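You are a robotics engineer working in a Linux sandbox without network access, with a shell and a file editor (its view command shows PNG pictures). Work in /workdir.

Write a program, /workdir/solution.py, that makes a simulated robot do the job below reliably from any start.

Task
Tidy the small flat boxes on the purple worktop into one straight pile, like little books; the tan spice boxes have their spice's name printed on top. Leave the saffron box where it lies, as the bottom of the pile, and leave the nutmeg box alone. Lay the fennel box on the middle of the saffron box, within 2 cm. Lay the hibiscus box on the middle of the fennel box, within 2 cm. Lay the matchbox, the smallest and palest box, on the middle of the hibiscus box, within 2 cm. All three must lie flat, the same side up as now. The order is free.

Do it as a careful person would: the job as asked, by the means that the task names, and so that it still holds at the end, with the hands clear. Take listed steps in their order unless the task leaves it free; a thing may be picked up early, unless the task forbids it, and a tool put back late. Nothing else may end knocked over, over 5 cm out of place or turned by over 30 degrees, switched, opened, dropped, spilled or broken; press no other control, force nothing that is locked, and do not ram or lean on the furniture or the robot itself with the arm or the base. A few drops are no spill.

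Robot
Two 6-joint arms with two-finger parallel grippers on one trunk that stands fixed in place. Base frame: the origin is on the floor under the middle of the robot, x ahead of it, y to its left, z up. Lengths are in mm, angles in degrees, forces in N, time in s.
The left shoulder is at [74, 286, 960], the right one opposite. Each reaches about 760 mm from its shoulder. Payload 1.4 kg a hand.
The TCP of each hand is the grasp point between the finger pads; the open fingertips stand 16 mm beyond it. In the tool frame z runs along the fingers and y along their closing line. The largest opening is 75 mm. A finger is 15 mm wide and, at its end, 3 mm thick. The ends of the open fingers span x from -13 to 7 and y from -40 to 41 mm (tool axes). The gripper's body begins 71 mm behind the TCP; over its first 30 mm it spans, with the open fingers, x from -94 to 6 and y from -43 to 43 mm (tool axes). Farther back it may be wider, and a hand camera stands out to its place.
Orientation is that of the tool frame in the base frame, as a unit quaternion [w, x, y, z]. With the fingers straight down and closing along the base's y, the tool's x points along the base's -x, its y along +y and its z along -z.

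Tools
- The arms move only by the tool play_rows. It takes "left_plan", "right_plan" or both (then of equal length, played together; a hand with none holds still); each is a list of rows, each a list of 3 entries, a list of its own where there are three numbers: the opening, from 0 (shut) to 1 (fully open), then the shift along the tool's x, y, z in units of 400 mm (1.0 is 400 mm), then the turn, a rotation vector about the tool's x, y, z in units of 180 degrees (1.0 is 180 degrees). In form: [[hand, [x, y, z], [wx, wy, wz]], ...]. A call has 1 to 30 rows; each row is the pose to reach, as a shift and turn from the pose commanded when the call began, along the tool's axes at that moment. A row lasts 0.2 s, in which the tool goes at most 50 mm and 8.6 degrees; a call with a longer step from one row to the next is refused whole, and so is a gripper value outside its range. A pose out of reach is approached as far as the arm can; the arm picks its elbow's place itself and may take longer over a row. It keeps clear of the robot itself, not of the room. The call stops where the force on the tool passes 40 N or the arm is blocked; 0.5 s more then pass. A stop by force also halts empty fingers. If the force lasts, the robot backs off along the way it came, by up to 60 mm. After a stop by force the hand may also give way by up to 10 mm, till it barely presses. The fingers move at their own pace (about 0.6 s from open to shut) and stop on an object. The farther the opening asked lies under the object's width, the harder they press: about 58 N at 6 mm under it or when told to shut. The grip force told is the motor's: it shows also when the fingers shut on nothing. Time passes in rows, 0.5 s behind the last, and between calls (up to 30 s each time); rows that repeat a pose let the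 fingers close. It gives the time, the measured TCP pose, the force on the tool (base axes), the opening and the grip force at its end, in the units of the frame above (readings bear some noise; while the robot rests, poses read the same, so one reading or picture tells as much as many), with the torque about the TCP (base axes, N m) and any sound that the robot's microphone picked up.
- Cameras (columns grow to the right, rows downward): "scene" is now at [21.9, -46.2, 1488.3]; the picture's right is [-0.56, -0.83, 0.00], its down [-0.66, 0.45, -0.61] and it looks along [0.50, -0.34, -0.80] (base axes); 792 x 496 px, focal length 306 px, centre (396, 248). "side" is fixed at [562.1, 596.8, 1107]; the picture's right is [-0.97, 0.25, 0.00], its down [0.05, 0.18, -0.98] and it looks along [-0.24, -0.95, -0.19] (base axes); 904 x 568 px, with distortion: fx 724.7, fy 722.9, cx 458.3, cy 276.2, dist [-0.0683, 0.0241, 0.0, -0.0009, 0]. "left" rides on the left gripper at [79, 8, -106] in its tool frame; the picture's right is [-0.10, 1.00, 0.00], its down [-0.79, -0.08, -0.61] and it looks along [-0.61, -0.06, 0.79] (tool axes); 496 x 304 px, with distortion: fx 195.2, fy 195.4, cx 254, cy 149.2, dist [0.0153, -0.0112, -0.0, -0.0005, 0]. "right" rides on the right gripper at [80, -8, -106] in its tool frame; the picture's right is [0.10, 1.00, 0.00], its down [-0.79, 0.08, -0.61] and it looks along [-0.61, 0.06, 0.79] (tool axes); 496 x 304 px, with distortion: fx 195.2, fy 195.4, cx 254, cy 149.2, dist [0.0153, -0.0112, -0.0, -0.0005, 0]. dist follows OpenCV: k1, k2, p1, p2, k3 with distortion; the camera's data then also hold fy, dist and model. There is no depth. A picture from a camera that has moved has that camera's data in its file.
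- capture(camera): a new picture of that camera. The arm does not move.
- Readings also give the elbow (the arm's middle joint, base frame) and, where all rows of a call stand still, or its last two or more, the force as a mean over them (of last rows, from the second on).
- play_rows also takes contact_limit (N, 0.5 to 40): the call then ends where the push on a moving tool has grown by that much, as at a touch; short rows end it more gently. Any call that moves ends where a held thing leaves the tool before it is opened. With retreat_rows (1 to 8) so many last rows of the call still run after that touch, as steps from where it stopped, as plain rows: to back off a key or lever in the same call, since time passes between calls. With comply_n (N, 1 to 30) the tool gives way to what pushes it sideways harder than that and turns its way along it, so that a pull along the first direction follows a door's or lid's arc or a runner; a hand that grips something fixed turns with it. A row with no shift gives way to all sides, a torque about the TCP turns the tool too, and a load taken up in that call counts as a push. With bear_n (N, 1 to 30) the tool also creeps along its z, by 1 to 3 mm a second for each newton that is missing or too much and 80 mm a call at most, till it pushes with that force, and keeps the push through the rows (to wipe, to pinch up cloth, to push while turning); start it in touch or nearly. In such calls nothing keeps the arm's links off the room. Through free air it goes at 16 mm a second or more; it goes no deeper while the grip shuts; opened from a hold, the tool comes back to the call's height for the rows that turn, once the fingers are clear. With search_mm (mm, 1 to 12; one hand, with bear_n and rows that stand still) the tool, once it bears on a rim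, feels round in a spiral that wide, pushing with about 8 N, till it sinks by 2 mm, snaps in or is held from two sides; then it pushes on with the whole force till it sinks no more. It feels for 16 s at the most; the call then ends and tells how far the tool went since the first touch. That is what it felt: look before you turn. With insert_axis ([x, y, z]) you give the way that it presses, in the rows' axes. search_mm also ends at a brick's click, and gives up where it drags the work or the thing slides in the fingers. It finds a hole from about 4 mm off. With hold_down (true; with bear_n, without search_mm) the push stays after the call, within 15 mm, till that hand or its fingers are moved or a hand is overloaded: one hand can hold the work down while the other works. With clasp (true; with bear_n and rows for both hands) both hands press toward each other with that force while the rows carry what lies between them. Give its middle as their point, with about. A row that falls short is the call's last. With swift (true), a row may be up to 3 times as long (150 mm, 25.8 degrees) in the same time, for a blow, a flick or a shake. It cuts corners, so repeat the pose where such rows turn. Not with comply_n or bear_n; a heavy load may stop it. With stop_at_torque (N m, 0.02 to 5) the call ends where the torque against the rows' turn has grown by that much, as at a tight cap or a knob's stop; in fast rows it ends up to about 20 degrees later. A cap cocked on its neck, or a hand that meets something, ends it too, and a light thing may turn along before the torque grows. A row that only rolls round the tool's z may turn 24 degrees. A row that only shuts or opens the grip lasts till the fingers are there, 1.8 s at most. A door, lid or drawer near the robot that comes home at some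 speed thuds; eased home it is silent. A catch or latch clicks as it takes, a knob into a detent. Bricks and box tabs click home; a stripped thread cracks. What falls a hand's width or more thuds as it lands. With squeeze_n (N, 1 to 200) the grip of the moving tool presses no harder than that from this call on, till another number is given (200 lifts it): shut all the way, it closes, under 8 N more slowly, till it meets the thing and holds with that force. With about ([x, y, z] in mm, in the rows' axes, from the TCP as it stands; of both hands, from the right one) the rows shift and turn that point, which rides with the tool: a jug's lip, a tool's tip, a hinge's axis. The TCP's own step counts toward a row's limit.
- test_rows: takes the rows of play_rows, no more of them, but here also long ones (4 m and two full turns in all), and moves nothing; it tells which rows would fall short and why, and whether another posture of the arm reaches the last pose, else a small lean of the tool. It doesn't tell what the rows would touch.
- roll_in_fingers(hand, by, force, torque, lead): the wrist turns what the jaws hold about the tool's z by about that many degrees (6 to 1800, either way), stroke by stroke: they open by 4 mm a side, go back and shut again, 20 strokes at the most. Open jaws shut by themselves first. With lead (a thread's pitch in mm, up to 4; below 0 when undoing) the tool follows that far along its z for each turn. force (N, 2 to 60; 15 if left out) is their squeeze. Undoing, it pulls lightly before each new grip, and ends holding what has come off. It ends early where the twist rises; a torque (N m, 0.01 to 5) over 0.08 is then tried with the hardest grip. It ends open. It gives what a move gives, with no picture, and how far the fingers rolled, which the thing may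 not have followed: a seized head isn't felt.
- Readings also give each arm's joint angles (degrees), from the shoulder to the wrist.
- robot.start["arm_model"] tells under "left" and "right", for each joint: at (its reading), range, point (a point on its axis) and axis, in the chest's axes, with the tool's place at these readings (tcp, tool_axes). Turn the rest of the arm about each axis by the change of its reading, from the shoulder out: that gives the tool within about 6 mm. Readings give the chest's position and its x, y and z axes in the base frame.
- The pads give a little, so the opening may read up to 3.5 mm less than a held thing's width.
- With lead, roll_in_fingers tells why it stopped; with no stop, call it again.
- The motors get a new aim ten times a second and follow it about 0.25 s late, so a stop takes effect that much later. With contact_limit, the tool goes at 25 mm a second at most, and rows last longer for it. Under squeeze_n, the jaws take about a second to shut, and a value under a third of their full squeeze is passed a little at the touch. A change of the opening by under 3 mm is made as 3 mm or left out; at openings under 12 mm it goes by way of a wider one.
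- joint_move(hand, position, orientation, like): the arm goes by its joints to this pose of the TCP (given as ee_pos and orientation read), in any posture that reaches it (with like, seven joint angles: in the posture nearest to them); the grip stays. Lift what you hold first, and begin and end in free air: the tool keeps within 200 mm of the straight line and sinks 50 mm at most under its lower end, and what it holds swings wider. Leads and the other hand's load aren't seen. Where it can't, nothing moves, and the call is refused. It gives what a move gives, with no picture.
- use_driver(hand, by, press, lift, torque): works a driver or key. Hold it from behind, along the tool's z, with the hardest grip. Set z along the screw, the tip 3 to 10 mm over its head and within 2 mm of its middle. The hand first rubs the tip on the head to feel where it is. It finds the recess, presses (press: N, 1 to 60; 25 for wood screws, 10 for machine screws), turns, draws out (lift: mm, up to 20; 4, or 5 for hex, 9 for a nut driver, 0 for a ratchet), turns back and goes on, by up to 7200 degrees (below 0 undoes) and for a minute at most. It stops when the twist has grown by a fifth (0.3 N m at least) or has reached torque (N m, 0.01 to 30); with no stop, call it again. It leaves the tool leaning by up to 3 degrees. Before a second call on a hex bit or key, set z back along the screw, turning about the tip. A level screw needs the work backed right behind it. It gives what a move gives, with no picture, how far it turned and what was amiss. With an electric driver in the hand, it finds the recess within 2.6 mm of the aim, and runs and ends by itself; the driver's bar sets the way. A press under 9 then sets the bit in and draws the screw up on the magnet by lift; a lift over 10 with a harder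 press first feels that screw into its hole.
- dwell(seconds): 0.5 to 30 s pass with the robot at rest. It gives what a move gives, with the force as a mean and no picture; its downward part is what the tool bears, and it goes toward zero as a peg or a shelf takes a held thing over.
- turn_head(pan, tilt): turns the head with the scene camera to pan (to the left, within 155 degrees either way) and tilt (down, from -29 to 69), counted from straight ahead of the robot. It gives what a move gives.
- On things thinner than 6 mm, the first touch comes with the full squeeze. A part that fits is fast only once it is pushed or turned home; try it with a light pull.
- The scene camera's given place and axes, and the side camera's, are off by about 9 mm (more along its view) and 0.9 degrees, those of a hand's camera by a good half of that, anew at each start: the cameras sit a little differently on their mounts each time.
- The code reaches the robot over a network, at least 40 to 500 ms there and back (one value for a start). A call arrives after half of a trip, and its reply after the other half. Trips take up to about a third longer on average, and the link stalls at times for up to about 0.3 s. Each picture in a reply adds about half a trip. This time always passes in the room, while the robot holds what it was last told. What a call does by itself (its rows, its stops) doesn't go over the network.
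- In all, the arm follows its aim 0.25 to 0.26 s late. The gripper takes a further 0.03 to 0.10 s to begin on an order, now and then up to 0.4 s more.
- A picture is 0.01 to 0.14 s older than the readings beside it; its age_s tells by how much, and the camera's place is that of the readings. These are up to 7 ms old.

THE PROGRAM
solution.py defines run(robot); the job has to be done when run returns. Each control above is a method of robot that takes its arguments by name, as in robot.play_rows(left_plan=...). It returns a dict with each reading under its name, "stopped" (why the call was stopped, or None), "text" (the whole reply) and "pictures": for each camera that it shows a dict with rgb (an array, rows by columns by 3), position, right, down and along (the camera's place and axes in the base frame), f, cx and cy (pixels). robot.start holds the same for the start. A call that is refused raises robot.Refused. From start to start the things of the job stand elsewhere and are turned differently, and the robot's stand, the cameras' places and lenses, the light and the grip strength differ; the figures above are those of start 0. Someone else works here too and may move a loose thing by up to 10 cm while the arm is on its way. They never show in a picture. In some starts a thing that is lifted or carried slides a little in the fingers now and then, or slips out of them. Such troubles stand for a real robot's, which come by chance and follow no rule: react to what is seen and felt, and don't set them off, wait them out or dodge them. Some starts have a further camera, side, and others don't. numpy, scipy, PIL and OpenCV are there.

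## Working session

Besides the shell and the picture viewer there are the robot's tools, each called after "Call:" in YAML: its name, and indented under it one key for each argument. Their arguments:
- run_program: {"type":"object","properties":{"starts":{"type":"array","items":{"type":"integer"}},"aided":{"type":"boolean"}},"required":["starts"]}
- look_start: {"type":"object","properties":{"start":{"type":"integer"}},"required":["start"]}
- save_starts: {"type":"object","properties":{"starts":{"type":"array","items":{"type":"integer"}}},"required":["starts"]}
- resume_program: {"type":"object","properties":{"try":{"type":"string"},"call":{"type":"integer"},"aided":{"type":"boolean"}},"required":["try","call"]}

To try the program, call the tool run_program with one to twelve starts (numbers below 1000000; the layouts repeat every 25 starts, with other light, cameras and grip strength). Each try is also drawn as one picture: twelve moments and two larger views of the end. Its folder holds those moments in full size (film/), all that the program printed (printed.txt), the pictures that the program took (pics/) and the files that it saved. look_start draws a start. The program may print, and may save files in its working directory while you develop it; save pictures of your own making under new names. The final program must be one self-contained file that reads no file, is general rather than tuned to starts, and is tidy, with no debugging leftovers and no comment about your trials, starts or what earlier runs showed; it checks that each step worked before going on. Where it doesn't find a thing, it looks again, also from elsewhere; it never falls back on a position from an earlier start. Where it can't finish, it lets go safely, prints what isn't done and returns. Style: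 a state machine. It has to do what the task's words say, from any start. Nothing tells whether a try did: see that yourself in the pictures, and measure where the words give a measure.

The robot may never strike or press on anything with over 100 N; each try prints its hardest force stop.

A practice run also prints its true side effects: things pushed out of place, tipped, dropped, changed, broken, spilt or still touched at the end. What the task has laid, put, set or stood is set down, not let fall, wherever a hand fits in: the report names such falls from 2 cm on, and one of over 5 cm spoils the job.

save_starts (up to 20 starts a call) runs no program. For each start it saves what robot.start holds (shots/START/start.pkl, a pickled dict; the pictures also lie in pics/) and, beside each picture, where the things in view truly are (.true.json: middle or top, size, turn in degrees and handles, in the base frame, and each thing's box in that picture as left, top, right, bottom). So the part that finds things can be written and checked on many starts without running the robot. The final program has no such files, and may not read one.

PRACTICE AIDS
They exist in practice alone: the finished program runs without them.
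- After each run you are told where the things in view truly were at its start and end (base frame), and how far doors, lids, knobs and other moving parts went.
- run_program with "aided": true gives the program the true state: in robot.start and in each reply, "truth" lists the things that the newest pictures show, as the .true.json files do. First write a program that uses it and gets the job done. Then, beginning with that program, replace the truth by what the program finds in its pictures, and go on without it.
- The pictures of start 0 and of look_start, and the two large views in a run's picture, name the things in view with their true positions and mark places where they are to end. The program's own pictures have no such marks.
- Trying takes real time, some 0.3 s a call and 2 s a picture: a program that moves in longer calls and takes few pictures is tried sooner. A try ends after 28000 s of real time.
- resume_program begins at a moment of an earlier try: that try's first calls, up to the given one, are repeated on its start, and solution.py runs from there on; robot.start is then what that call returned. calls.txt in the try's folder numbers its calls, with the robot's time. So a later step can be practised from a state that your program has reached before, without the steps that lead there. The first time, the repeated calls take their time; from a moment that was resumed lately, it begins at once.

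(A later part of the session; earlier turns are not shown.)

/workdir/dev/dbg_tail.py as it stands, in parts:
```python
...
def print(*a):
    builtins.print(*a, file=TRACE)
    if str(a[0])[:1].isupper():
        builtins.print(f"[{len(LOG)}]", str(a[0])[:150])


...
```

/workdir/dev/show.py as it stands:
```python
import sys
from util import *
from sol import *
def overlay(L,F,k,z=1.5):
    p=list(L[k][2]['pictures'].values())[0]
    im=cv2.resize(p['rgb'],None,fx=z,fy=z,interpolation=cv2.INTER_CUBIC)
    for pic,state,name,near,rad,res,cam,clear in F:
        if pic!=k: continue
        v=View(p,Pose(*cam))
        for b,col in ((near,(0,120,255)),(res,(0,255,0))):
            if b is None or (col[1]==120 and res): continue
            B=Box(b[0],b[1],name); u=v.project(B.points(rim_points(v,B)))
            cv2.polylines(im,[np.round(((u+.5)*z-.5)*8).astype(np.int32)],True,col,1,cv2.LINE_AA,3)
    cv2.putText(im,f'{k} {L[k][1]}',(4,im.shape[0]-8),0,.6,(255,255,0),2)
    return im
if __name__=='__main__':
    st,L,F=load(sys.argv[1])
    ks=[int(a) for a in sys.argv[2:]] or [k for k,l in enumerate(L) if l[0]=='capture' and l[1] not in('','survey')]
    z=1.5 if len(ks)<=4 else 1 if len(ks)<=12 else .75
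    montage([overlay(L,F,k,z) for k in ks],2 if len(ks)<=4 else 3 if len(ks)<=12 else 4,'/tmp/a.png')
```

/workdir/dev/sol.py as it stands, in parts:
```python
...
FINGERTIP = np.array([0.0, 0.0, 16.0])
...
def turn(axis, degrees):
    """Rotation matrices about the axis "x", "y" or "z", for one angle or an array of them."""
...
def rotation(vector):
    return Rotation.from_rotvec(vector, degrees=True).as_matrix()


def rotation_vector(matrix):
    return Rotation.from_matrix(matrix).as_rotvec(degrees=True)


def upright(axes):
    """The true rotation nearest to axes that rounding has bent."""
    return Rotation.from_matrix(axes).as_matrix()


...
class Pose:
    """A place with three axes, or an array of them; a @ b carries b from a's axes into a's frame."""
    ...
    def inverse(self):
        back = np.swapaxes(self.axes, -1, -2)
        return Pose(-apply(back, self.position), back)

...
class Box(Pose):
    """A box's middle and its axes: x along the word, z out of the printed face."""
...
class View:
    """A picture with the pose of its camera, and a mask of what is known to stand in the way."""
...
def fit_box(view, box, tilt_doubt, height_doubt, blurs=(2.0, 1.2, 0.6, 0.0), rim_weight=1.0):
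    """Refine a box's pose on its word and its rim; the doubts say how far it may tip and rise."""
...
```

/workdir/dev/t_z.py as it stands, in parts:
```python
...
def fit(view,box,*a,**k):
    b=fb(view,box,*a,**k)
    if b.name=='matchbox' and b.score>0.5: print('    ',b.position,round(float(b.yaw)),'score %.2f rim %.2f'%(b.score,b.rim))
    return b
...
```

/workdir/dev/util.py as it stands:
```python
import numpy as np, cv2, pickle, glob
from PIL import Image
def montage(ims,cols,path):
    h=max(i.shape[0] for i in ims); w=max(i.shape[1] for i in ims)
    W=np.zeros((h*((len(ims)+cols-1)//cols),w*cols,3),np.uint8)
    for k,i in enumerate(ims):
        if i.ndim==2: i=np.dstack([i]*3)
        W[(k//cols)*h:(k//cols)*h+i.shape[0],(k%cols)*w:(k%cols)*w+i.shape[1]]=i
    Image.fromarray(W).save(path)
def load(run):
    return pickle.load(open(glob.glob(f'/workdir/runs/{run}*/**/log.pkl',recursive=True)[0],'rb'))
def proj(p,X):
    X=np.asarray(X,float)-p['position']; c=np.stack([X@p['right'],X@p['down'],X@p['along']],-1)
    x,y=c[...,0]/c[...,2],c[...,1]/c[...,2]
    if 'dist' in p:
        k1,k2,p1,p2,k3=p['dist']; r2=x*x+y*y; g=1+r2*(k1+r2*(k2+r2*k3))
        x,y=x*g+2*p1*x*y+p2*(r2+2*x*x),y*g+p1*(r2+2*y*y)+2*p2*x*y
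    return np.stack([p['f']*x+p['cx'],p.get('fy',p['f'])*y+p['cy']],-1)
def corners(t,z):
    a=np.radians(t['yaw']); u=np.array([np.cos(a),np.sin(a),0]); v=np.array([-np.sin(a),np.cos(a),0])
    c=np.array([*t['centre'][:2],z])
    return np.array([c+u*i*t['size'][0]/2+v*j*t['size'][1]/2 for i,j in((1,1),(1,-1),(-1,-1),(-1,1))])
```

```bash
cd /workdir; grep -n "" runs/016_start131/trace.txt | sed -n 34,90p | cut -c1-215
```

```text
34:     21 t32 r n 1 hand [ 599.4 -111.8  845.4] [81.3 39.7 -2.4] lag [-1.7  1.2 -0.3] [ 0.1 -0.1  0.3] m [ 25. 112.] w 61.9 F [2.7, 0.4, -0.1] 
35:== lift t=32.1
36:     22 t34 r n 3 hand [ 599.5 -112.1  875.1] [81.3 39.8 -2.5] lag [-1.6  0.9 -0.6] [ 0.1 -0.2  0.3] m [ 17.2 112. ] w 61.9 F [-1.6, 1.0, -1.3] 
37:      find fenn pic 22 score 0.94 rim 0.46 in tool [-6.8  2.3 22.2] vs expected [-1.8  1.2 -0.4] yaw -0.6 tilt 0.2
38:== carry t=33.5
39:     24 t38 r n17 hand [587.3 -43.3 886.1] [ 1.3 39.5 -2.6] lag [-2.5 -0.6  2. ] [0.1 0.2 0.4] m [ 14.7 112. ] w 61.9 F [-10.2, -8.0, -1.7] 
40:== aim t=38.3
41:      find fenn pic 24 score 0.90 rim 0.95 in tool [-7.1  2.4 22.6] vs expected [-0.5 -0.  -0.2] yaw -0.2 tilt 0.3
42:      find saff pic 24 score 0.96 rim 0.93 in tool [43.6 84.3 22.6] vs expected [0.9 8.5 4.7] yaw 0.1 tilt 1.7
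43:      corr [ 0.7 -1.5 -8.1] [-2.6  2.7  1.4] hand [587.5 -50.4 884.5] [ 1.2 39.5 -4.4] mount [-1.6 -1.3  1.1]
44:      corr [ 0.7 -1.5 -8.1] [-2.6  2.7  1.4] hand [587.5 -50.4 884.5] [ 1.2 39.5 -4.4] mount [-1.6 -1.3  1.1]
45:     26 t42 r n 6 hand [553.7  20.4 888.3] [ 0.8 40.4 -2.2] lag [0. 0. 0.] [0. 0. 0.] m [ 33.4 173.5] w 35.0 F [0.3, 0.1, 0.7] stopped in row 5 (right hand): the held thing left the tool; the commanded pose is no
46:AIM: the right arm was stopped: stopped in row 5 (right hand): the held thing left the tool; the commanded pose is now the measured one
47:== recover t=42.0
48:     27 t44 r n 1 hand [552.5  20.1 887.5] [ 0.9 40.1 -2.5] lag [-1.2 -0.3 -0.8] [-0.3  0.3  0. ] m [ 34.4 175.1] w 0.0 F [-7.1, -6.3, -1.9] 
49:     28 t46 r n 5 hand [552.9  19.3 940.6] [ 0.7 40.7 -2.1] lag [-0.8 -1.1  4.8] [ 0.1 -0.4 -0.1] m [ 17.8 175.1] w 0.0 F [-7.6, -6.3, -2.9] 
50:     29 t47 r n 1 hand [553.2  20.  939.2] [ 0.8 40.4 -2.2] lag [-0.5 -0.4  3.4] [ 0. -0. -0.] m [ 17.8 175.1] w 74.9 F [3.2, 2.1, 1.6] 
51:== survey t=46.7
52:     30 t52 r n25 hand [ 253.8 -441.2  996.5] [-30.   -0.1  -0.4] lag [ 3.3 -1.6 -0.1] [-0.2  0.3  0. ] m [ 18.4 175.2] w 74.9 F [3.1, -0.9, 2.2] 
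53:   fennel box [588.4 -35.7 833. ] -178.2 0.77
54:   hibiscus box [517.1 185.4 833. ] -88.5 0.78
55:   matchbox [429.   85.9 832. ] 100.1 0.86
56:   nutmeg box [675.9  37.2 833. ] -89.1 0.84
57:   saffron box [566.   30.9 833. ] 10.1 0.72
58:== choose t=53.5
59:  PLAN fennel box right cost 31.8 w 60.0 pick [597.2 -35.8 846.4] [ 1.8 35.   2. ] in box [-8.8  0.5 13.4] [180.  35.   2.] -> saffron box [566.   30.9 849. ] 10
60:== approach t=53.5
61:     33 t62 r n25 hand [593.4 -36.5 897.2] [ 2.1 34.4  1.9] lag [-0.5 -2.3 -4.3] [-0.3  0.9  0.3] m [ 16.2 185.9] w 74.9 F [5.3, 2.8, 0.7] 
62:      find fenn pic 33 score 0.98 rim 1.00 in tool [34.9  0.7 43. ] vs expected [ 0.2 -1.4  9.4] yaw -0.1 tilt 0.3
63:      corr [ 0.4 -1.7 -9.4] [-2.3  2.9  1.4] hand [593.2 -38.2 888.1] [ 2.2 34.2  2.1] mount [-1.6 -1.3  1.1]
64:  PLAN fennel box right cost 30.6 w 60.0 pick [597.2 -35.8 846.4] [ 1.8 35.   2. ] in box [-8.8  0.5 13.4] [180.  35.   2.] -> SPOT [460. -60. 833.] 0
65:== grip t=62.1
66:     35 t64 r n 1 hand [593.7 -38.2 887.7] [ 2.2 34.2  2.2] lag [-0.6 -2.3 -4.4] [-0.3  0.9  0.3] m [ 23.6 185.9] w 74.9 F [4.6, 2.9, 2.2] 
67:     36 t65 r n 1 hand [597.2 -35.3 887.2] [ 2.1 35.4  2.1] lag [-0.7 -1.7  1.3] [-0.3  0.4  0.6] m [ 23.9 185.4] w 74.9 F [3.7, 1.4, -0.6] 
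68:     37 t67 r n 5 hand [597.9 -34.8 869.9] [ 1.8 35.6  2.3] lag [-0.  -0.7  4.7] [ 0.1 -0.1  0.5] m [ 24.3 185. ] w 74.9 F [1.8, 1.1, 0.9] 
69:      find fenn pic 37 score 0.97 rim 0.96 in tool [29.4 -1.9 25.1] vs expected [-0.  -0.1 -0.4] yaw 0.0 tilt 0.1
70:      corr [ 0.3 -1.7 -9. ] [-2.4  2.8  1.4] hand [597.6 -34.9 870.5] [ 1.7 35.7  2.2] mount [-1.6 -1.3  1.1]
71:     39 t68 r n 1 hand [598.2 -35.4 868. ] [ 1.4 35.2  2.1] lag [ 0.8 -0.3  6.6] [ 0.1 -0.4  0.1] m [ 27.2 185.3] w 74.9 F [-0.7, -1.2, -0.9] 
72:      find fenn pic 39 score 0.97 rim 1.00 in tool [28.  -2.  23.8] vs expected [ 0.1  0.3 -0.5] yaw 0.0 tilt 0.1
73:      corr [ 0.4 -1.5 -8.5] [-2.3  2.8  1.4] hand [597.5 -34.7 868.6] [ 1.6 35.3  2.1] mount [-1.6 -1.3  1.1]
74:      TRUTH saffron box [569.0, 25.0, 833.0] -> [573.0, 27.0, 833.0] yaw 10.0 tilt 0
75:     41 t70 r n 5 hand [604.8 -31.3 856. ] [ 1.7 36.9  3. ] lag [ 7.5  4.7 16.3] [ 1.1 -2.3 -0.1] m [ 27.7 185.4] w 74.9 F [8.6, 4.6, 3.3] 
76:      find fenn pic 41 score 0.95 rim 0.97 in tool [26.3 -5.3  8.6] vs expected [0.2 0.3 0.2] yaw -0.1 tilt 0.1
77:      corr [ 0.5 -1.2 -8.7] [-2.3  2.7  1.5] hand [604.1 -31.1 856. ] [ 1.7 37.1  3. ] mount [-1.6 -1.3  1.1]
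78:GRIP: the fingers do not get round the fennel box
79:== recover t=70.3
80:     43 t72 r n 1 hand [605.  -31.  855.5] [ 1.8 37.   3.1] lag [ 7.6  4.7 16. ] [ 1.1 -2.3 -0.1] m [ 32.3 185.9] w 74.9 F [6.5, 3.6, 3.9] 
81:      TRUTH saffron box [573.0, 27.0, 833.0] -> [571.0, 27.0, 833.0] yaw 9.0 tilt 0
82:     44 t74 r n 8 hand [597.4 -35.6 926.3] [ 1.7 35.4  2.3] lag [0.  0.1 7.2] [ 0.3 -0.7 -0.1] m [  8.8 185.9] w 74.9 F [-7.4, -4.5, -2.1] 
83:     45 t75 r n 3 hand [604.5 -31.6 932.9] [ 1.7 36.6  3. ] lag [-0.5 -0.5  5.1] [ 0.2 -0.4 -0.1] m [  4.7 185.8] w 74.9 F [-10.2, -5.9, -2.9] 
84:     46 t76 r n 1 hand [604.5 -31.5 933.1] [ 1.7 36.6  3. ] lag [-0.5 -0.4  5.3] [ 0.2 -0.4 -0.1] m [  4.7 185.8] w 74.9 F [-7.7, -4.2, -1.8] 
85:== survey t=75.8
86:     47 t81 r n24 hand [ 254.  -439.1  995.6] [-29.9   0.1  -0.4] lag [3.5 0.5 0.9] [-0.2 -0.2  0. ] m [  5.4 186. ] w 74.9 F [2.0, -0.9, 1.4] 
87:   fennel box [588.4 -35.7 833. ] -178.2 0.76
88:   hibiscus box [517.1 185.4 833. ] -88.7 0.78
89:   matchbox [429.   85.9 832. ] 100.0 0.86
90:   nutmeg box [676.   37.1 833. ] -89.0 0.84
```

```bash
cd /workdir; grep -n "" runs/016_start131/trace.txt | sed -n 186,262p | cut -c1-215
```

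```text
186:== survey t=164.7
187:    109 t170 l n24 hand [ 254.4  440.6 1013. ] [30.2  0.7 -1.1] lag [ 5.4  1.9 -2.1] [0.3 0.3 0.1] m [  5.4 167.8] w 74.9 F [0.1, -1.2, -0.2] 
188:   fennel box [568.9  34.8 849. ] -169.4 0.78
189:   hibiscus box [517.1 185.4 833. ] -88.7 0.78
190:   matchbox [429.   85.9 832. ] 100.1 0.86
191:   nutmeg box [676.   37.1 833. ] -89.3 0.84
192:   saffron box [568.2  33.1 833. ] 9.6 False
193:== choose t=171.4
194:  overhang 2.6 offset [-3.4 -0.1] true [1. 2.] support moved [4.1 1.8]
195:The fennel box lies 3 mm from the middle of the saffron box.
196:  PLAN hibiscus box left cost 6.9 w 60.0 pick [516.6 206.6 845.2] [-88.7  35.   -0. ] in box [-21.2  -0.   12.2] [-0. 35.  0.] -> fennel box [568.9  34.8 865. ] -169
197:== approach t=171.4
198:    112 t180 l n26 hand [514.7 206.8 906.5] [-88.5  35.    0.8] lag [3.4 2.1 4.2] [ 0.3 -0.5  0.3] m [17.7 69.4] w 74.9 F [0.6, 0.1, 2.1] 
199:      find hibi pic 112 score 0.96 rim 1.00 in tool [21.3  3.9 79.5] vs expected [ 6.4  2.  -3.7] yaw -3.0 tilt 2.1
200:      corr [-7.8  9.4  5.3] [-3.   0.6  5.3] hand [511.4 210.8 911.2] [-85.5  33.2  -0.1] mount [-1.4  0.3  8.5]
201:  PLAN hibiscus box left cost 4.2 w 60.0 pick [516.6 206.6 845.2] [-88.7  35.   -0. ] in box [-21.2  -0.   12.2] [-0. 35.  0.] -> fennel box [568.9  34.8 865. ] -169
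202:== grip t=180.0
203:    114 t182 l n 1 hand [512.2 210.2 911.1] [-85.5  33.   -0. ] lag [3.3 2.  4.1] [ 0.3 -0.5  0.3] m [36.4 69.4] w 74.9 F [-0.2, 0.0, 1.9] 
204:    115 t184 l n 4 hand [514.1 205.2 876.9] [-88.9  35.   -0.6] lag [0.8 0.6 0.7] [0.3 0.2 0.1] m [37.3 61.4] w 74.9 F [-7.2, 0.0, 0.0] 
205:    116 t185 l n 3 hand [519.  205.3 867.1] [-88.9  35.1   0.6] lag [ 3.2 -0.7  2.6] [ 0.2 -0.5 -0.2] m [43.1 61.4] w 74.9 F [0.1, 0.1, 2.3] 
206:      find hibi pic 116 score 0.89 rim 1.00 in tool [ 3.9 -1.9 39.1] vs expected [-1.2  0.4  0.2] yaw 0.2 tilt 0.2
207:      corr [-8.2  8.2  5. ] [-3.1  0.5  5.1] hand [518.3 204.8 867.2] [-89.   35.3   0.6] mount [-1.4  0.3  8.5]
208:    118 t187 l n 5 hand [515.6 205.7 843.4] [-89.   35.2  -0.3] lag [ 1.8 -0.8  1.1] [-0.  -0.1 -0.4] m [48.4 61.4] w 74.9 F [-5.6, 0.1, 0.3] 
209:      find hibi pic 118 score 0.79 rim 1.00 in tool [-10.2   1.4  20.4] vs expected [-0.8 -0.3 -0.1] yaw 0.0 tilt 0.3
210:      corr [-7.9  7.6  5. ] [-3.5  0.5  5. ] hand [515.4 205.5 843.6] [-89.   35.6  -0.4] mount [-1.4  0.3  8.5]
211:    120 t189 l n 1 hand [517.7 205.  843.3] [-88.9  35.5   0. ] lag [ 3.6 -0.9  1. ] [-0.1 -0.4 -0.2] m [54.8 61.9] w 58.8 F [7.3, -0.5, 3.1] 
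212:== lift t=189.4
213:    121 t191 l n 3 hand [511.9 205.4 858.4] [-89.1  35.4  -1.8] lag [ -2.2  -0.5 -13.9] [ 0.2  1.4 -0.3] m [43.3 61.9] w 58.8 F [3.5, -0.3, -1.4] 
214:    122 t192 l n 4 hand [518.1 205.3 875.3] [-88.9  35.5   0.1] lag [ -1.8  -0.2 -11.9] [ 0.2  1.4 -0.4] m [41.9 62. ] w 58.8 F [4.6, 0.3, 0.0] 
215:      find hibi pic 122 score 0.82 rim 0.80 in tool [-11.5  -0.2  21.3] vs expected [ 2.2  0.8 -0.3] yaw 0.0 tilt 0.5
216:== carry t=192.1
217:      TRUTH fennel box [572.0, 29.0, 849.0] -> [572.0, 27.0, 849.0] yaw -172.0 tilt 0
218:    124 t198 l n21 hand [561.1  90.7 926. ] [10.1 36.1 -1.1] lag [ 0.7  0.5 -1.3] [-0.5  0.7 -0.5] m [34.9 62.1] w 58.4 F [-6.5, 4.7, -1.6] 
219:== aim t=197.6
220:      find hibi pic 124 NONE r=25
221:      find fenn pic 124 score 0.96 rim 0.46 in tool [ 46.4 -54.5  59.4] vs expected [ 0.7 -0.4  2.7] yaw 0.2 tilt 1.6
222:      corr [-8.   9.   0.9] [-4.8 -0.3  4.8] hand [560.5  92.  921.9] [10.  36.7 -2.5] mount [-1.4  0.3  8.5]
223:      corr [-8.   9.   0.9] [-4.8 -0.3  4.8] hand [560.5  92.  921.9] [10.  36.7 -2.5] mount [-1.4  0.3  8.5]
224:      TRUTH fennel box [572.0, 27.0, 849.0] -> [544.0, 5.0, 849.0] yaw -168.0 tilt 0
225:    126 t201 l n 5 hand [551.8  32.5 905.8] [10.6 36.6 -2.4] lag [4.5 1.3 5.9] [-0.2 -0.7 -0.3] m [ 20.5 170.1] w 58.4 F [-7.0, 7.1, 0.6] 
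226:== set_down t=200.7
227:      find hibi pic 126 NONE r=25
228:    128 t203 l n 4 hand [553.6  31.2 904.6] [10.9 37.3 -2.6] lag [ 9.8  0.6 19.8] [-0.3 -2.9  0.3] m [ 20.9 169.8] w 58.4 F [-5.8, 4.1, 2.0] 
229:    129 t205 l n 5 hand [555.1  31.5 905.9] [11.  37.1 -2.3] lag [1.5 0.3 0.3] [0.3 0.3 0.1] m [ 20.1 169.9] w 58.4 F [-5.1, 4.7, -0.1] 
230:SET_DOWN: the left hand is held up on its way
231:== recover t=204.8
232:    130 t206 l n 1 hand [555.1  31.5 905.7] [11.  37.1 -2.3] lag [1.5 0.3 0.1] [0.3 0.3 0.1] m [ 20.1 171.1] w 58.4 F [-6.4, 3.9, -1.5] 
233:      TRUTH hibiscus box [576.0, 25.0, 873.0] -> [575.0, 26.0, 884.0] yaw 7.0 tilt 38
234:    131 t207 l n 2 hand [555.2  32.3 917.6] [10.9 36.8 -2.1] lag [ 1.6  1.1 -3. ] [0.4 0.6 0.1] m [ 14.8 171.1] w 58.4 F [-12.2, 9.3, -2.6] 
235:== carry t=206.8
236:      TRUTH fennel box [544.0, 5.0, 849.0] -> [527.0, 4.0, 847.0] yaw -159.0 tilt 19
237:    132 t212 l n22 hand [519.5 206.  879.8] [-88.5  36.2   0.8] lag [4.1 0.1 8.1] [-0.5 -0.6  0.4] m [16.  63.2] w 58.4 F [2.3, 0.0, 4.0] 
238:== set_down t=211.8
239:      find hibi pic 132 NONE r=25
240:    134 t214 l n 5 hand [520.4 205.6 859.3] [-89.2  35.8   0.5] lag [ 6.7 -0.9 10.2] [-1.2 -1.4  0.1] m [40.8 62.8] w 58.4 F [1.0, 0.9, 2.1] 
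241:    135 t215 l n 2 hand [519.5 206.7 853.1] [-89.1  35.3   0.3] lag [ 9.2 -1.2  9.6] [-1.3 -2.2 -0.2] m [44.8 63.3] w 58.4 F [2.5, 0.8, 2.3] 
242:    136 t216 l n 1 hand [518.6 206.4 852.1] [-88.7  35.3  -0.2] lag [10.8 -1.8 10. ] [-1.4 -2.5 -0.1] m [44.5 64.5] w 58.4 F [-2.2, 1.9, 2.8] 
243:    137 t217 l n 2 hand [518.7 206.3 850.3] [-88.6  35.4   0. ] lag [12.  -2.4 16.6] [-1.5 -2.7  0.1] m [46.3 64.4] w 58.4 F [6.9, 0.1, 6.1] 
244:    138 t218 l n 2 hand [518.3 206.2 848.8] [-88.6  35.6   0.4] lag [12.8 -3.  21.7] [-1.6 -3.   0. ] m [49.6 64.3] w 58.4 F [5.4, 1.2, 8.8] 
245:    139 t219 l n 2 hand [518.1 206.  848.4] [-88.3  35.6   0.7] lag [13.5 -3.7 26.5] [-1.7 -3.4  0.3] m [52.1 64.2] w 58.4 F [4.5, 0.2, 9.6] 
246:    140 t221 l n 7 hand [519.8 205.8 849.7] [-88.5  35.6   0.8] lag [ 1.7 -0.2  0.3] [-0.  -0.  -0.2] m [50.6 64.2] w 58.4 F [2.8, 0.4, 1.6] 
247:== release t=221.0
248:    141 t222 l n 1 hand [519.8 206.2 849.3] [-88.3  35.7   0.6] lag [ 1.7  0.2 -0.1] [-0.1  0.1 -0. ] m [50.6 64.4] w 74.9 F [-4.8, 0.0, 0.1] 
249:    142 t224 l n 5 hand [516.9 206.6 880.9] [-88.6  35.7  -0.9] lag [ -1.2   0.6 -13.5] [ 0.   1.6 -0.1] m [32.7 64.4] w 74.9 F [-0.1, 0.7, -1.6] 
250:    143 t225 l n 3 hand [522.3 205.5 898.5] [-88.2  35.7   1.5] lag [ 1.3 -0.1 -9.3] [ 0.   0.8 -0.1] m [31.9 64.4] w 74.9 F [5.7, 0.9, -0.1] 
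251:    144 t226 l n 1 hand [522.3 205.4 898.5] [-88.2  35.7   1.5] lag [ 1.3 -0.2 -9.3] [ 0.   0.8 -0.1] m [31.9 64.7] w 74.9 F [4.5, -0.5, -0.4] 
252:== survey t=225.7
253:    145 t232 l n26 hand [ 252.2  439.7 1005.7] [29.3  0.3 -0.6] lag [ 3.5 -0.5 -3.6] [-0.4  0.4 -0.8] m [19.8 64.7] w 74.9 F [0.4, 0.5, 0.3] 
254:   fennel box [520.9   9.  849. ] 17.8 0.62
255:   hibiscus box [520.  185.3 833. ] -87.6 0.76
256:   matchbox [429.   85.9 832. ] 100.1 0.86
257:   nutmeg box [676.   37.1 833. ] -89.1 0.84
258:   saffron box [572.3  34.9 833. ] 9.6 False
259:== choose t=232.6
260:  overhang 5.1 offset [-45.8 -21.4] true [-44. -23.] support moved [-5.6 -4.6]
261:The fennel box lies 51 mm from the middle of the saffron box.
262:The fennel box is laid anew.
```

```bash
cd /workdir; grep -c "NONE r=25" runs/01[0-9]*/trace.txt | grep -v ":0"; echo; grep -h -E "find .* score" runs/01[1-6]*/trace.txt | wc -l; cd dev; cat > t_held.py <<'E'
import sys,glob,os
from util import *
from sol import *
np.set_printoptions(precision=1,suppress=True,linewidth=200)
n=0
for d in sorted(glob.glob('../runs/0*')):
    run=os.path.basename(d)
    if run<sys.argv[1]: continue
    try: st,L,F=load(run)
    except Exception: continue
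    for pic,state,name,near,rad,res,cam,clear in F:
        if rad!=25: continue
        n+=1
        if not res: print(run,pic,state,name,'NONE',near[0]); continue
        a=Pose(*near);b=Pose(res[0],res[1]); m=a.inverse@b
        if m.axes[0,0]<0: b=b@Pose(np.zeros(3),turn('z',180))
        r=rotation_vector(upright(b.axes@a.axes.T))
        if np.linalg.norm(r)>5 or np.linalg.norm(b.position-a.position)>7: print(run,pic,state,name,'rot',r,'shift',b.position-a.position,'was',a.position,'score %.2f'%res[2])
print(n)
E
python3 t_held.py 010; python3 show.py 016_start131 122 124 126 132
```

```text
runs/016_start100/trace.txt:1
runs/016_start129/trace.txt:2
runs/016_start131/trace.txt:4

1278
010_start0 16 lift fennel box rot [-5.7  0.8 -8.4] shift [-5.9  1.1  0.2] was [ 9.9 -1.4 18.3] score 0.92
011_start10 59 lift hibiscus box rot [ 3.5 -3.7 -4.9] shift [ 1.  -4.3  3.2] was [10.4  4.1 19.9] score 0.98
011_start6 18 lift fennel box rot [3.7 0.2 5. ] shift [-4.5 -0.4  5. ] was [ 1.7  1.3 23.7] score 0.94
011_start8 22 lift fennel box rot [-4.2 -0.   8.4] shift [ 1.1 -0.5 -0.5] was [ 0.8  0.4 13.6] score 0.98
013_start25 328 lift matchbox rot [-2.7  3.7  2.2] shift [1.  0.2 3.3] was [-1.3 -0.2 19.6] score 0.89
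013_start37 134 lift hibiscus box rot [ 4.1  0.1 -6.3] shift [-0.7 -0.6 -0.2] was [ 6.3  1.1 16.4] score 0.99
013_start38 125 set_down hibiscus box rot [ 0.   2.5 -0.1] shift [ 3.7 -0.   9. ] was [-2.3  0.  14.9] score 0.93
013_start38 301 aim matchbox rot [4.8 0.4 2.7] shift [ 0.1 -0.6 -0.1] was [ 0.5  0.5 11.9] score 0.89
015_start58 18 lift fennel box rot [-3.  -0.1  6.2] shift [-0.5 -0.2  0.4] was [ 1.  -0.4 14.7] score 0.97
015_start62 49 lift hibiscus box rot [ 4.8 -0.2 -7.2] shift [-0.7 -2.6  0.1] was [ 6.   2.7 14.5] score 0.99
015_start63 53 aim hibiscus box rot [ 0.9 -0.1  0.1] shift [ 2.4 -0.1  7.5] was [ 0.1 -0.  16.4] score 0.96
016_start100 16 lift fennel box NONE [10.8  0.6 16.4]
016_start100 18 aim fennel box rot [ -8.8  11.5 -11.1] shift [-5.5 -0.3  6.6] was [10.8  0.6 16.4] score 0.80
016_start112 49 lift hibiscus box rot [ 4.   0.  -5.6] shift [ 0.9 -0.   0.3] was [10.4  0.8 18.4] score 0.99
016_start125 18 lift fennel box rot [-3.1  0.2 -4.6] shift [-5.  -1.8 -3. ] was [ 6.9  1.5 19.8] score 0.92
016_start129 60 aim hibiscus box NONE [-2.8  0.4 13.7]
016_start129 62 set_down hibiscus box NONE [-2.8  0.4 13.7]
016_start131 124 aim hibiscus box NONE [-11.5  -0.2  21.3]
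016_start131 126 set_down hibiscus box NONE [-11.5  -0.2  21.3]
016_start131 132 set_down hibiscus box NONE [-11.5  -0.2  21.3]
016_start131 201 aim fennel box NONE [-6.9 -0.1 18. ]
016_start137 53 lift hibiscus box rot [ 4.2 -0.  -5.7] shift [-1.3 -1.   0.2] was [ 8.2  1.5 16. ] score 0.99
016_start75 20 lift fennel box rot [-3.9 -0.  -5.8] shift [-2.9 -1.3  2.4] was [ 5.2  1.2 12.2] score 0.90
016_start75 22 aim fennel box rot [-5.  -0.3 -4.3] shift [-2.6  0.1  2.7] was [ 2.3 -0.1 14.5] score 0.86
016_start87 51 lift hibiscus box rot [ 3.9  0.2 -5.9] shift [-0.5 -1.   0.8] was [13.5  1.8 19.7] score 0.99
510
```

View /tmp/a.png

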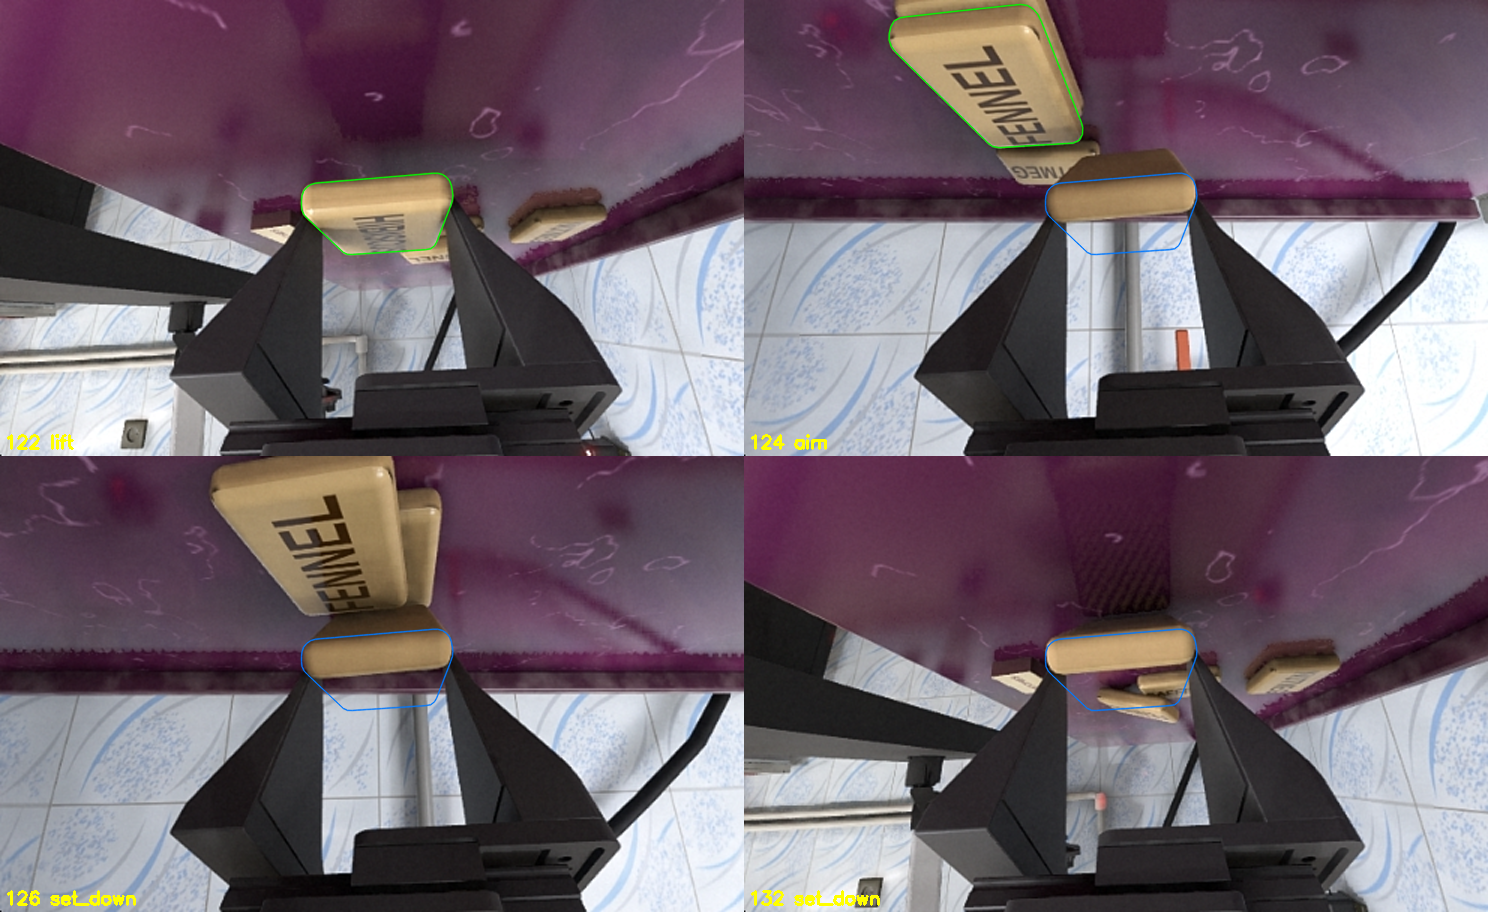

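```bash
cd /workdir/dev; cat > t_w.py <<'E'
import sys,glob,os
from util import *
from sol import *
from show import overlay
np.set_printoptions(precision=1,suppress=True,linewidth=200)
ims=[]
for a in sys.argv[1:]:
    run,k=a.split(':');k=int(k); st,L,F=load(run)
    ims.append(overlay(L,F,k,1))
    name=[f[2] for f in F if f[0]==k][0]
    print(a,[(t['centre'],t['tilt']) for t in L[k][2]['truth'] if t['name']==name])
montage(ims,3,'/tmp/a.png')
E
python3 t_w.py 016_start129:58 016_start129:60 016_start129:62 016_start100:16 016_start100:18 016_start131:201; python3 - <<'E'
import sys,glob,os
sys.path.insert(0,'/workdir/dev')
from util import *
from sol import *
# true tilt of the held box at aim/set_down pictures against grip offset
R=[]
for d in sorted(glob.glob('/workdir/runs/01[0-9]*')):
    run=os.path.basename(d)
    try: st,L,F=load(run)
    except Exception: continue
    first=None
    for pic,state,name,near,rad,res,cam,clear in F:
        if rad!=25: continue
        t=[t for t in L[pic][2].get('truth',[]) if t['name']==name]
        if not t: continue
        if state=='lift':
            b=Pose(*near); tip=(b.inverse@Pose(FINGERTIP,np.eye(3))).position; t0=t[0]['tilt']
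            R.append([run,pic,name[:4],round(abs(tip[0])),round(tip[2],1),round(float(np.degrees(np.arcsin(abs(near[1][0,2]))))),[t0]])
        elif R: R[-1][-1].append(t[0]['tilt'])
R.sort(key=lambda r:-r[3])
for r in R[:32]: print(r)
print([r for r in R[32:] if max(r[-1])>7], len(R))
E
```

```text
016_start129:58 [([489.0, 11.0, 860.0], 1)]
016_start129:60 [([406.0, -150.0, 911.0], 3)]
016_start129:62 [([476.0, -96.0, 894.0], 2)]
016_start100:16 [([608.0, -339.0, 868.0], 11)]
016_start100:18 [([535.0, 13.0, 856.0], 13)]
016_start131:201 [([601.0, 77.0, 891.0], 2)]
['016_start131', 66, 'fenn', 18, np.float64(-2.1), 35, [0, 0]]
['016_start87', 51, 'hibi', 14, np.float64(-3.9), 31, [1, 1, 2]]
['011_start6', 48, 'hibi', 12, np.float64(2.8), 35, [0, 5, 3]]
['016_start131', 232, 'hibi', 12, np.float64(-3.1), 35, [0, 2, 1]]
['016_start81', 49, 'hibi', 12, np.float64(-2.2), 35, [1, 4, 1]]
['011_start10', 59, 'hibi', 11, np.float64(-1.8), 30, [4, 3, 5]]
['015_start56', 111, 'hibi', 11, np.float64(-2.5), 35, [0, 3, 3]]
['016_start106', 48, 'hibi', 11, np.float64(-2.1), 35, [1, 3, 3]]
['015_start58', 51, 'fenn', 10, np.float64(-4.1), 25, [1, 3, 2]]
['016_start112', 49, 'hibi', 10, np.float64(-3.1), 30, [1, 1, 2]]
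['016_start131', 122, 'hibi', 10, np.float64(-2.7), 36, [0, 38, 38, 33]]
['016_start100', 16, 'fenn', 9, np.float64(6.5), 35, [11, 13, 1]]
['015_start50', 18, 'fenn', 8, np.float64(0.9), 35, [1, 4, 0]]
['016_start131', 22, 'fenn', 8, np.float64(0.1), 40, [0, 2]]
['016_start79', 49, 'hibi', 8, np.float64(-3.2), 25, [0, 2, 5]]
['010_start3', 26, 'fenn', 7, np.float64(-4.7), 10, [0, 2, 2]]
['011_start11', 23, 'fenn', 7, np.float64(-1.5), 30, [0, 2, 1]]
['013_start25', 217, 'hibi', 7, np.float64(-2.7), 29, [0, 2]]
['015_start61', 24, 'fenn', 7, np.float64(-1.9), 30, [0, 2, 1]]
['015_start64', 16, 'fenn', 7, np.float64(-1.4), 40, [0, 1, 2]]
['016_start100', 47, 'hibi', 7, np.float64(-3.3), 30, [0, 2, 0]]
['016_start137', 53, 'hibi', 7, np.float64(-4.2), 31, [0, 1, 3]]
['016_start75', 20, 'fenn', 7, np.float64(-0.2), 35, [1, 1, 1]]
['016_start75', 49, 'hibi', 7, np.float64(-4.0), 30, [0, 2, 0]]
['010_start0', 16, 'fenn', 6, np.float64(7.6), 35, [1, 3, 2]]
['013_start25', 268, 'hibi', 6, np.float64(-3.1), 30, [0, 2, 2]]
['013_start37', 134, 'hibi', 6, np.float64(-2.8), 30, [1, 3, 2]]
['013_start37', 169, 'hibi', 6, np.float64(-2.3), 40, [0, 1, 1]]
['013_start37', 204, 'hibi', 6, np.float64(-0.7), 15, [0, 0]]
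['015_start50', 48, 'hibi', 6, np.float64(-0.8), 30, [0, 1, 0]]
['015_start51', 17, 'fenn', 6, np.float64(-4.0), 20, [0, 0, 1]]
['015_start56', 144, 'matc', 6, np.float64(-0.7), 35, [0, 4, 2]]
[['016_start131', 165, 'fenn', 4, np.float64(-3.5), 10, [18, 1]], ['013_start27', 104, 'hibi', 1, np.float64(-5.2), 15, [0, 8, 5]]] 179
```

View /tmp/a.png

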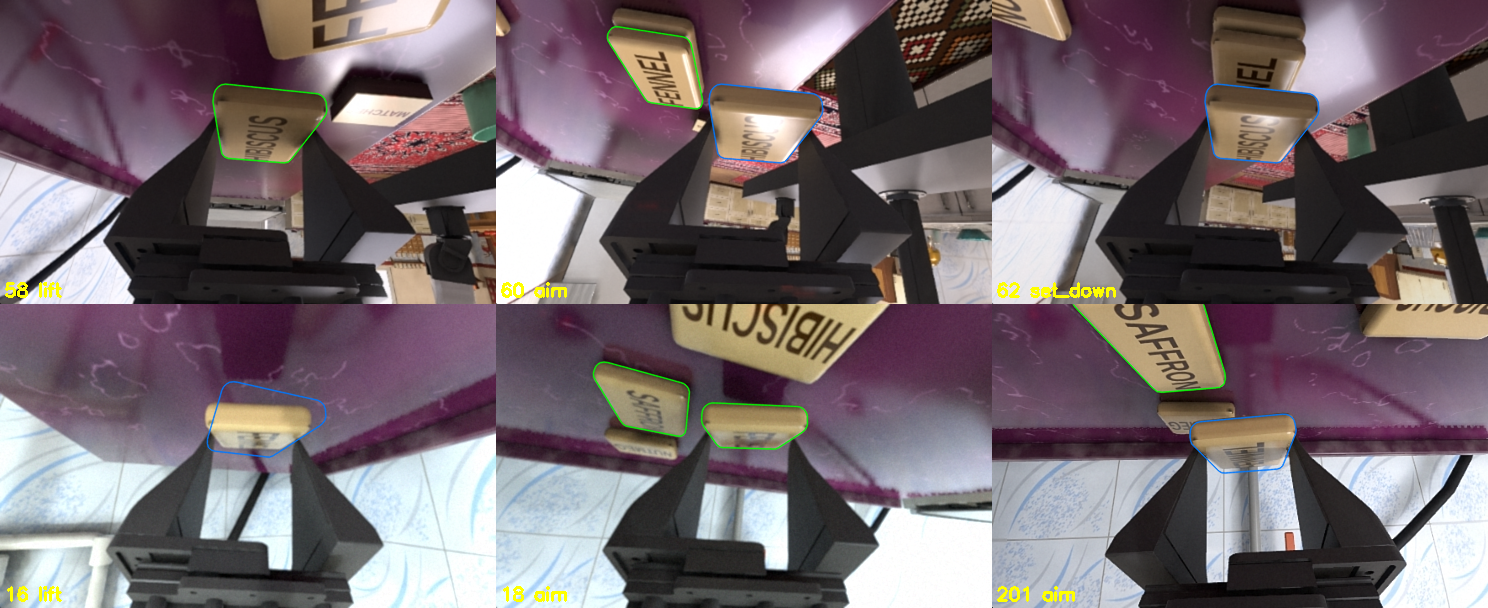

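```bash
cd /workdir/dev; cat > load_make.py <<'E'
import sys,glob,os,pickle
from util import *
from sol import *
C=[]
for d in sorted(glob.glob('../runs/01[0-9]*'))+sorted(glob.glob('../runs/0[2-9]*')):
    run=os.path.basename(d)
    try: st,L,F=load(run)
    except Exception: continue
    for pic,state,name,near,rad,res,cam,clear in F:
        if rad!=25: continue
        t=[t for t in L[pic][2].get('truth',[]) if t['name']==name]
        C.append((run,pic,state,name,near,res,cam,list(L[pic][2]['pictures'].values())[0],t and t[0]['tilt']))
pickle.dump(C,open('loads.pkl','wb')); print(len(C))
E
python3 load_make.py; cat > load_exp.py <<'E'
import pickle
from util import *
from sol import *
np.set_printoptions(precision=1,suppress=True,linewidth=200)
C=pickle.load(open('loads.pkl','rb'))
def straight(held):
    across=int(np.abs(held.axes[1,:2]).argmax())
    side=held.axes[:,across]*np.sign(held.axes[1,across])
    spin=rotation(np.degrees(np.cross(side,[0,1,0])))
    return replace(held,position=held.position*[1,0,1],axes=spin@held.axes)
def pivoted(b,a):
    R=turn('y',a); return Pose(FINGERTIP-R@FINGERTIP,R)@b
for run,pic,state,name,near,res,cam,p,tilt in C:
    if res and not (run,pic) in (('016_start100',18),): continue
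    v=View(p,Pose(*cam)); h=straight(Box(*near,name))
    print(run,pic,name,'true tilt',tilt)
    for a in range(-60,61,12):
        b=fit_box(v,pivoted(h,a),6,15); r=rotation_vector(upright(b.axes@h.axes.T))
        if b.rim>.45: print('   ',a,'score %.2f rim %.2f'%(b.score,b.rim),r,b.position-h.position)
E
python3 load_exp.py
```

```text
510
016_start100 16 fennel box true tilt 11
    12 score 0.69 rim 0.99 [ 2.6 11.  -1.4] [-5.5  0.1  6.4]
    24 score 0.58 rim 0.46 [ 2.3 13.3 -1.3] [-9.2 -0.2  9.1]
016_start100 18 fennel box true tilt 13
    12 score 0.80 rim 0.99 [ 2.6 11.2 -1.4] [-5.5  0.4  6.6]
016_start129 60 hibiscus box true tilt 3
    0 score 0.56 rim 0.71 [-0.7  0.2  0.5] [-0.6  0.4  0.7]
    12 score 0.50 rim 0.53 [-1.5  1.4  0.5] [-2.3  0.4  2.2]
016_start129 62 hibiscus box true tilt 2
    0 score 0.72 rim 0.50 [-0.4  0.3  0.5] [-0.8  0.4  0.9]
    12 score 0.51 rim 0.50 [-0.5  2.1  0.3] [-2.8  0.4  2. ]
016_start131 124 hibiscus box true tilt 38
016_start131 126 hibiscus box true tilt 38
016_start131 132 hibiscus box true tilt 33
    0 score 0.07 rim 0.50 [-5.  -2.6 -0.9] [-0.8  0.8  1. ]
    12 score 0.21 rim 0.60 [-7.   9.9 -2.3] [4.1 2.6 5.1]
016_start131 201 fennel box true tilt 2
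    0 score 0.76 rim 0.54 [ 0.   3.1 -0.3] [1.6 0.1 1.3]
    12 score 0.75 rim 0.54 [-0.   3.2 -0.3] [1.7 0.1 1.3]
```

```bash
cd /workdir; grep -n -B22 "do not get round" runs/015_start56/trace.txt | cut -c1-200; grep -n -B26 "^== lift" runs/016_start100/trace.txt | head -30 | cut -c1-200
```

```text
86-     47 t84 r n 2 hand [ 587.5 -107.9  885.7] [-96.8 -29.9   0.8] lag [ 0.1  1.9 -2.8] [-0.6  0.2  0.3] m [16.5 19.8] w 74.7 F [13.5, 1.4, 0.2] 
87-     48 t85 r n 5 hand [ 584.9 -115.3  860.7] [-97.5 -30.1  -0.6] lag [-2.  -0.3 -7.6] [-0.3  0.8  0.1] m [18.4 19.8] w 74.7 F [6.6, 1.0, 0.0] 
88-      find fenn pic 48 score 0.99 rim 1.00 in tool [-4.3  2.5 30.4] vs expected [ 4.1  0.8 -0.3] yaw -0.2 tilt 0.1
89-      corr [-12.7  10.3  -6.7] [0.1 2.7 1.9] hand [ 585.2 -110.3  861.5] [-97.3 -30.   -0.7] mount [-0.5 -0.3 -2.5]
90-     50 t86 r n 2 hand [ 587.  -112.9  864.1] [-97.4 -30.3  -0.1] lag [-1.5  0.7 -8.5] [-0.1  0.9 -0. ] m [22.  20.3] w 74.7 F [7.4, 1.2, -0.9] 
91-      find fenn pic 50 score 0.99 rim 1.00 in tool [-4.6 -0.4 33.5] vs expected [0.2 0.1 0.4] yaw -0.0 tilt 0.2
92-      corr [-12.7  10.4  -7.1] [0.3 2.8 1.9] hand [ 587.6 -112.1  864.2] [-97.4 -30.3  -0.2] mount [-0.5 -0.3 -2.5]
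93-     52 t88 r n 4 hand [ 585.5 -112.7  846.7] [-97.4 -30.4  -0.2] lag [-2.4  1.7 -6.8] [ 0.2  1.1 -0.1] m [22.7 20.7] w 74.7 F [6.7, 0.9, 0.1] 
94-      find fenn pic 52 score 0.99 rim 1.00 in tool [ 4.   1.1 19.5] vs expected [ 0.2 -0.3 -0.7] yaw 0.1 tilt 0.2
95-      corr [-12.4  10.6  -6.4] [0.1 2.9 1.8] hand [ 586.1 -112.2  847.9] [-97.5 -30.   -0.4] mount [-0.5 -0.3 -2.5]
96-     54 t89 r n 1 hand [ 586.1 -113.7  847.5] [-97.5 -30.1  -0.3] lag [-3.   1.4 -4.3] [ 0.2  1.4 -0.4] m [26.9 21.7] w 74.7 F [2.2, -0.1, -0.7] 
97-      find fenn pic 54 score 0.99 rim 1.00 in tool [ 4.5  0.4 20. ] vs expected [ 0.1 -0.2 -0. ] yaw -0.0 tilt 0.1
98-      corr [-12.1  10.7  -6.4] [0.1 2.9 1.9] hand [ 586.6 -112.9  848. ] [-97.5 -30.1  -0.2] mount [-0.5 -0.3 -2.5]
99-     56 t90 r n 1 hand [ 589.  -114.3  848.8] [-97.1 -30.1   1. ] lag [-0.8  0.9 -0.5] [ 0.1  0.4 -0.1] m [26.9 22.2] w 74.7 F [13.8, 0.7, -0.9] 
100-      find fenn pic 56 score 0.99 rim 1.00 in tool [ 4.5 -2.4 20.9] vs expected [ 0.  -0.2 -0.7] yaw -0.0 tilt 0.1
101-      corr [-12.   10.7  -5.7] [0.1 2.8 1.9] hand [ 589.1 -113.7  848.9] [-97.1 -30.1   1. ] mount [-0.5 -0.3 -2.5]
102-     58 t92 r n 1 hand [ 587.2 -114.7  847.9] [-97.3 -30.    0.3] lag [-0.6 -0.2  1.3] [ 0.   0.1 -0.1] m [26.8 21.4] w 74.7 F [6.3, 1.1, -0.3] 
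103-      find fenn pic 58 score 0.99 rim 1.00 in tool [ 5.5 -0.5 20.4] vs expected [-0.2  0.1  0.5] yaw 0.0 tilt 0.1
104-      corr [-12.1  10.5  -6.1] [0.  2.7 1.8] hand [ 587.3 -114.   847.9] [-97.3 -29.9   0.4] mount [-0.5 -0.3 -2.5]
105-     60 t93 r n 1 hand [ 586.7 -114.3  848.6] [-97.2 -30.    0.4] lag [-0.7 -0.5  4.8] [-0.2 -0.3  0. ] m [26.3 21.1] w 74.7 F [-8.6, 0.3, -0.2] 
106-      find fenn pic 60 score 0.99 rim 1.00 in tool [ 4.7 -0.7 21.8] vs expected [-0.5 -0.7 -0.6] yaw 0.0 tilt 0.2
107-      corr [-11.6   9.9  -5.5] [-0.1  2.6  1.8] hand [ 587.4 -114.   849.6] [-97.2 -29.8   0.5] mount [-0.5 -0.3 -2.5]
108:GRIP: the fingers do not get round the fennel box
1-== survey t=0
2-      3 t4 l n17 hand [ 252.7  440.7 1000.6] [30.  -0.2  0.1] lag [2.7 0.7 0.6] [-0.1  0.2  0. ] m [ 14.2 148.2] w 74.9 F [2.7, 1.2, 1.6] 
3-      4 t6 r n 6 hand [ 251.  -442.3  999.6] [-29.5  -0.   -0.4] lag [ 1.  -2.3 -0.4] [-0.3  0.2  0.5] m [ 18.1 148.8] w 74.9 F [3.6, -5.0, 1.9] 
4-   fennel box [ 624.2 -347.   833. ] -90.5 0.86
5-   hibiscus box [476.9 -10.8 833. ] -90.0 0.8
6-   matchbox [ 460.9 -173.2  832. ] -15.7 0.9
7-   nutmeg box [ 710.8 -103.2  833. ] -89.9 0.82
8-   saffron box [592.1 -76.8 833. ] -2.9 0.77
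9-== choose t=7.3
10-  PLAN fennel box right cost 26.7 w 60.0 pick [ 620.7 -349.3  847.2] [-75.5  40.    4. ] in box [ 2.3 -3.5 14.2] [15. 40.  4.] -> saffron box [592.1 -76.8 849. ] -3
11-== approach t=7.3
12-      7 t15 r n18 hand [ 615.3 -347.5  906.8] [-75.9  39.9   6.4] lag [ 0.1 -0.4  4.2] [ 0.3 -0.6  0. ] m [ 4.3 86.1] w 74.9 F [-9.9, -1.7, -0.8] 
13-      find fenn pic 7 score 0.97 rim 1.00 in tool [57.6 -7.  43.4] vs expected [-15.6 -13.3   3.3] yaw -0.6 tilt 3.8
14-      corr [ 17.  -18.5  -4.3] [2.4 2.9 0.6] hand [ 630.8 -366.1  902.5] [-75.6  36.8   4.4] mount [1.7 1.9 5.2]
15-  PLAN fennel box right cost 15.1 w 60.0 pick [ 621.4 -350.2  846.4] [-75.5  35.    2. ] in box [ 3.3 -2.8 13.4] [15. 35.  2.] -> saffron box [592.1 -76.8 849. ] -3
16-== grip t=15.1
17-      9 t17 r n 1 hand [ 632.2 -366.1  902.6] [-75.6  36.9   4.2] lag [-0.  -0.5  4.3] [ 0.3 -0.6  0. ] m [ 4.3 86.1] w 74.9 F [-4.9, -0.9, -0.9] 
18-     10 t18 r n 3 hand [ 618.5 -351.7  872.8] [-75.5  35.5   0.4] lag [-3.  -2.  -4.3] [-0.6  0.8 -0.2] m [ 5.5 82.4] w 74.9 F [2.3, 0.1, 0.0] 
19-     11 t19 r n 2 hand [ 622.4 -349.6  863. ] [-75.5  35.    1.8] lag [-2.1 -1.4 -7.7] [-0.6  1.1 -0.2] m [11.2 82.5] w 74.9 F [13.9, 1.5, -0.7] 
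20-      find fenn pic 11 score 0.93 rim 1.00 in tool [18.   2.2 24.3] vs expected [ 1.   0.2 -0.2] yaw 0.2 tilt 0.1
21-      corr [ 16.8 -17.5  -4.1] [2.3 3.  0.4] hand [ 621.3 -348.6  863.1] [-75.6  35.    1.9] mount [1.7 1.9 5.2]
22-     13 t21 r n 4 hand [ 622.7 -349.7  847.3] [-75.5  35.    2. ] lag [-1.6 -0.9 -6.8] [-0.5  0.8 -0.2] m [14.6 82.8] w 74.9 F [9.7, 1.7, -0.2] 
23-      find fenn pic 13 score 0.84 rim 0.93 in tool [ 8.7  2.2 11.8] vs expected [ 1.8 -0.1 -0.3] yaw 0.2 tilt 0.1
24-      corr [ 16.9 -15.7  -3.8] [2.2 3.  0.2] hand [ 621.7 -348.1  847.5] [-75.8  35.1   2.2] mount [1.7 1.9 5.2]
25-      TRUTH fennel box [606.0, -332.0, 833.0] -> [607.0, -340.0, 837.0] yaw -77.0 tilt 0
26-     15 t24 r n 1 hand [ 622.7 -346.8  852.6] [-75.5  34.9   2.5] lag [-1.7  0.2 -1.8] [-0.2  0.5 -0. ] m [19.3 83.5] w 58.9 F [-1.5, -0.9, -0.6] 
27:== lift t=23.5
--
53-== survey t=48.4
54-     34 t53 r n22 hand [ 253.5 -440.1 1010.2] [-30.    0.6   1.1] lag [ 1.7 -0.7 -1.1] [-0.1  0.   0.1] m [ 13.7 182.2] w 74.9 F [1.9, -0.2, 1.0] 
```

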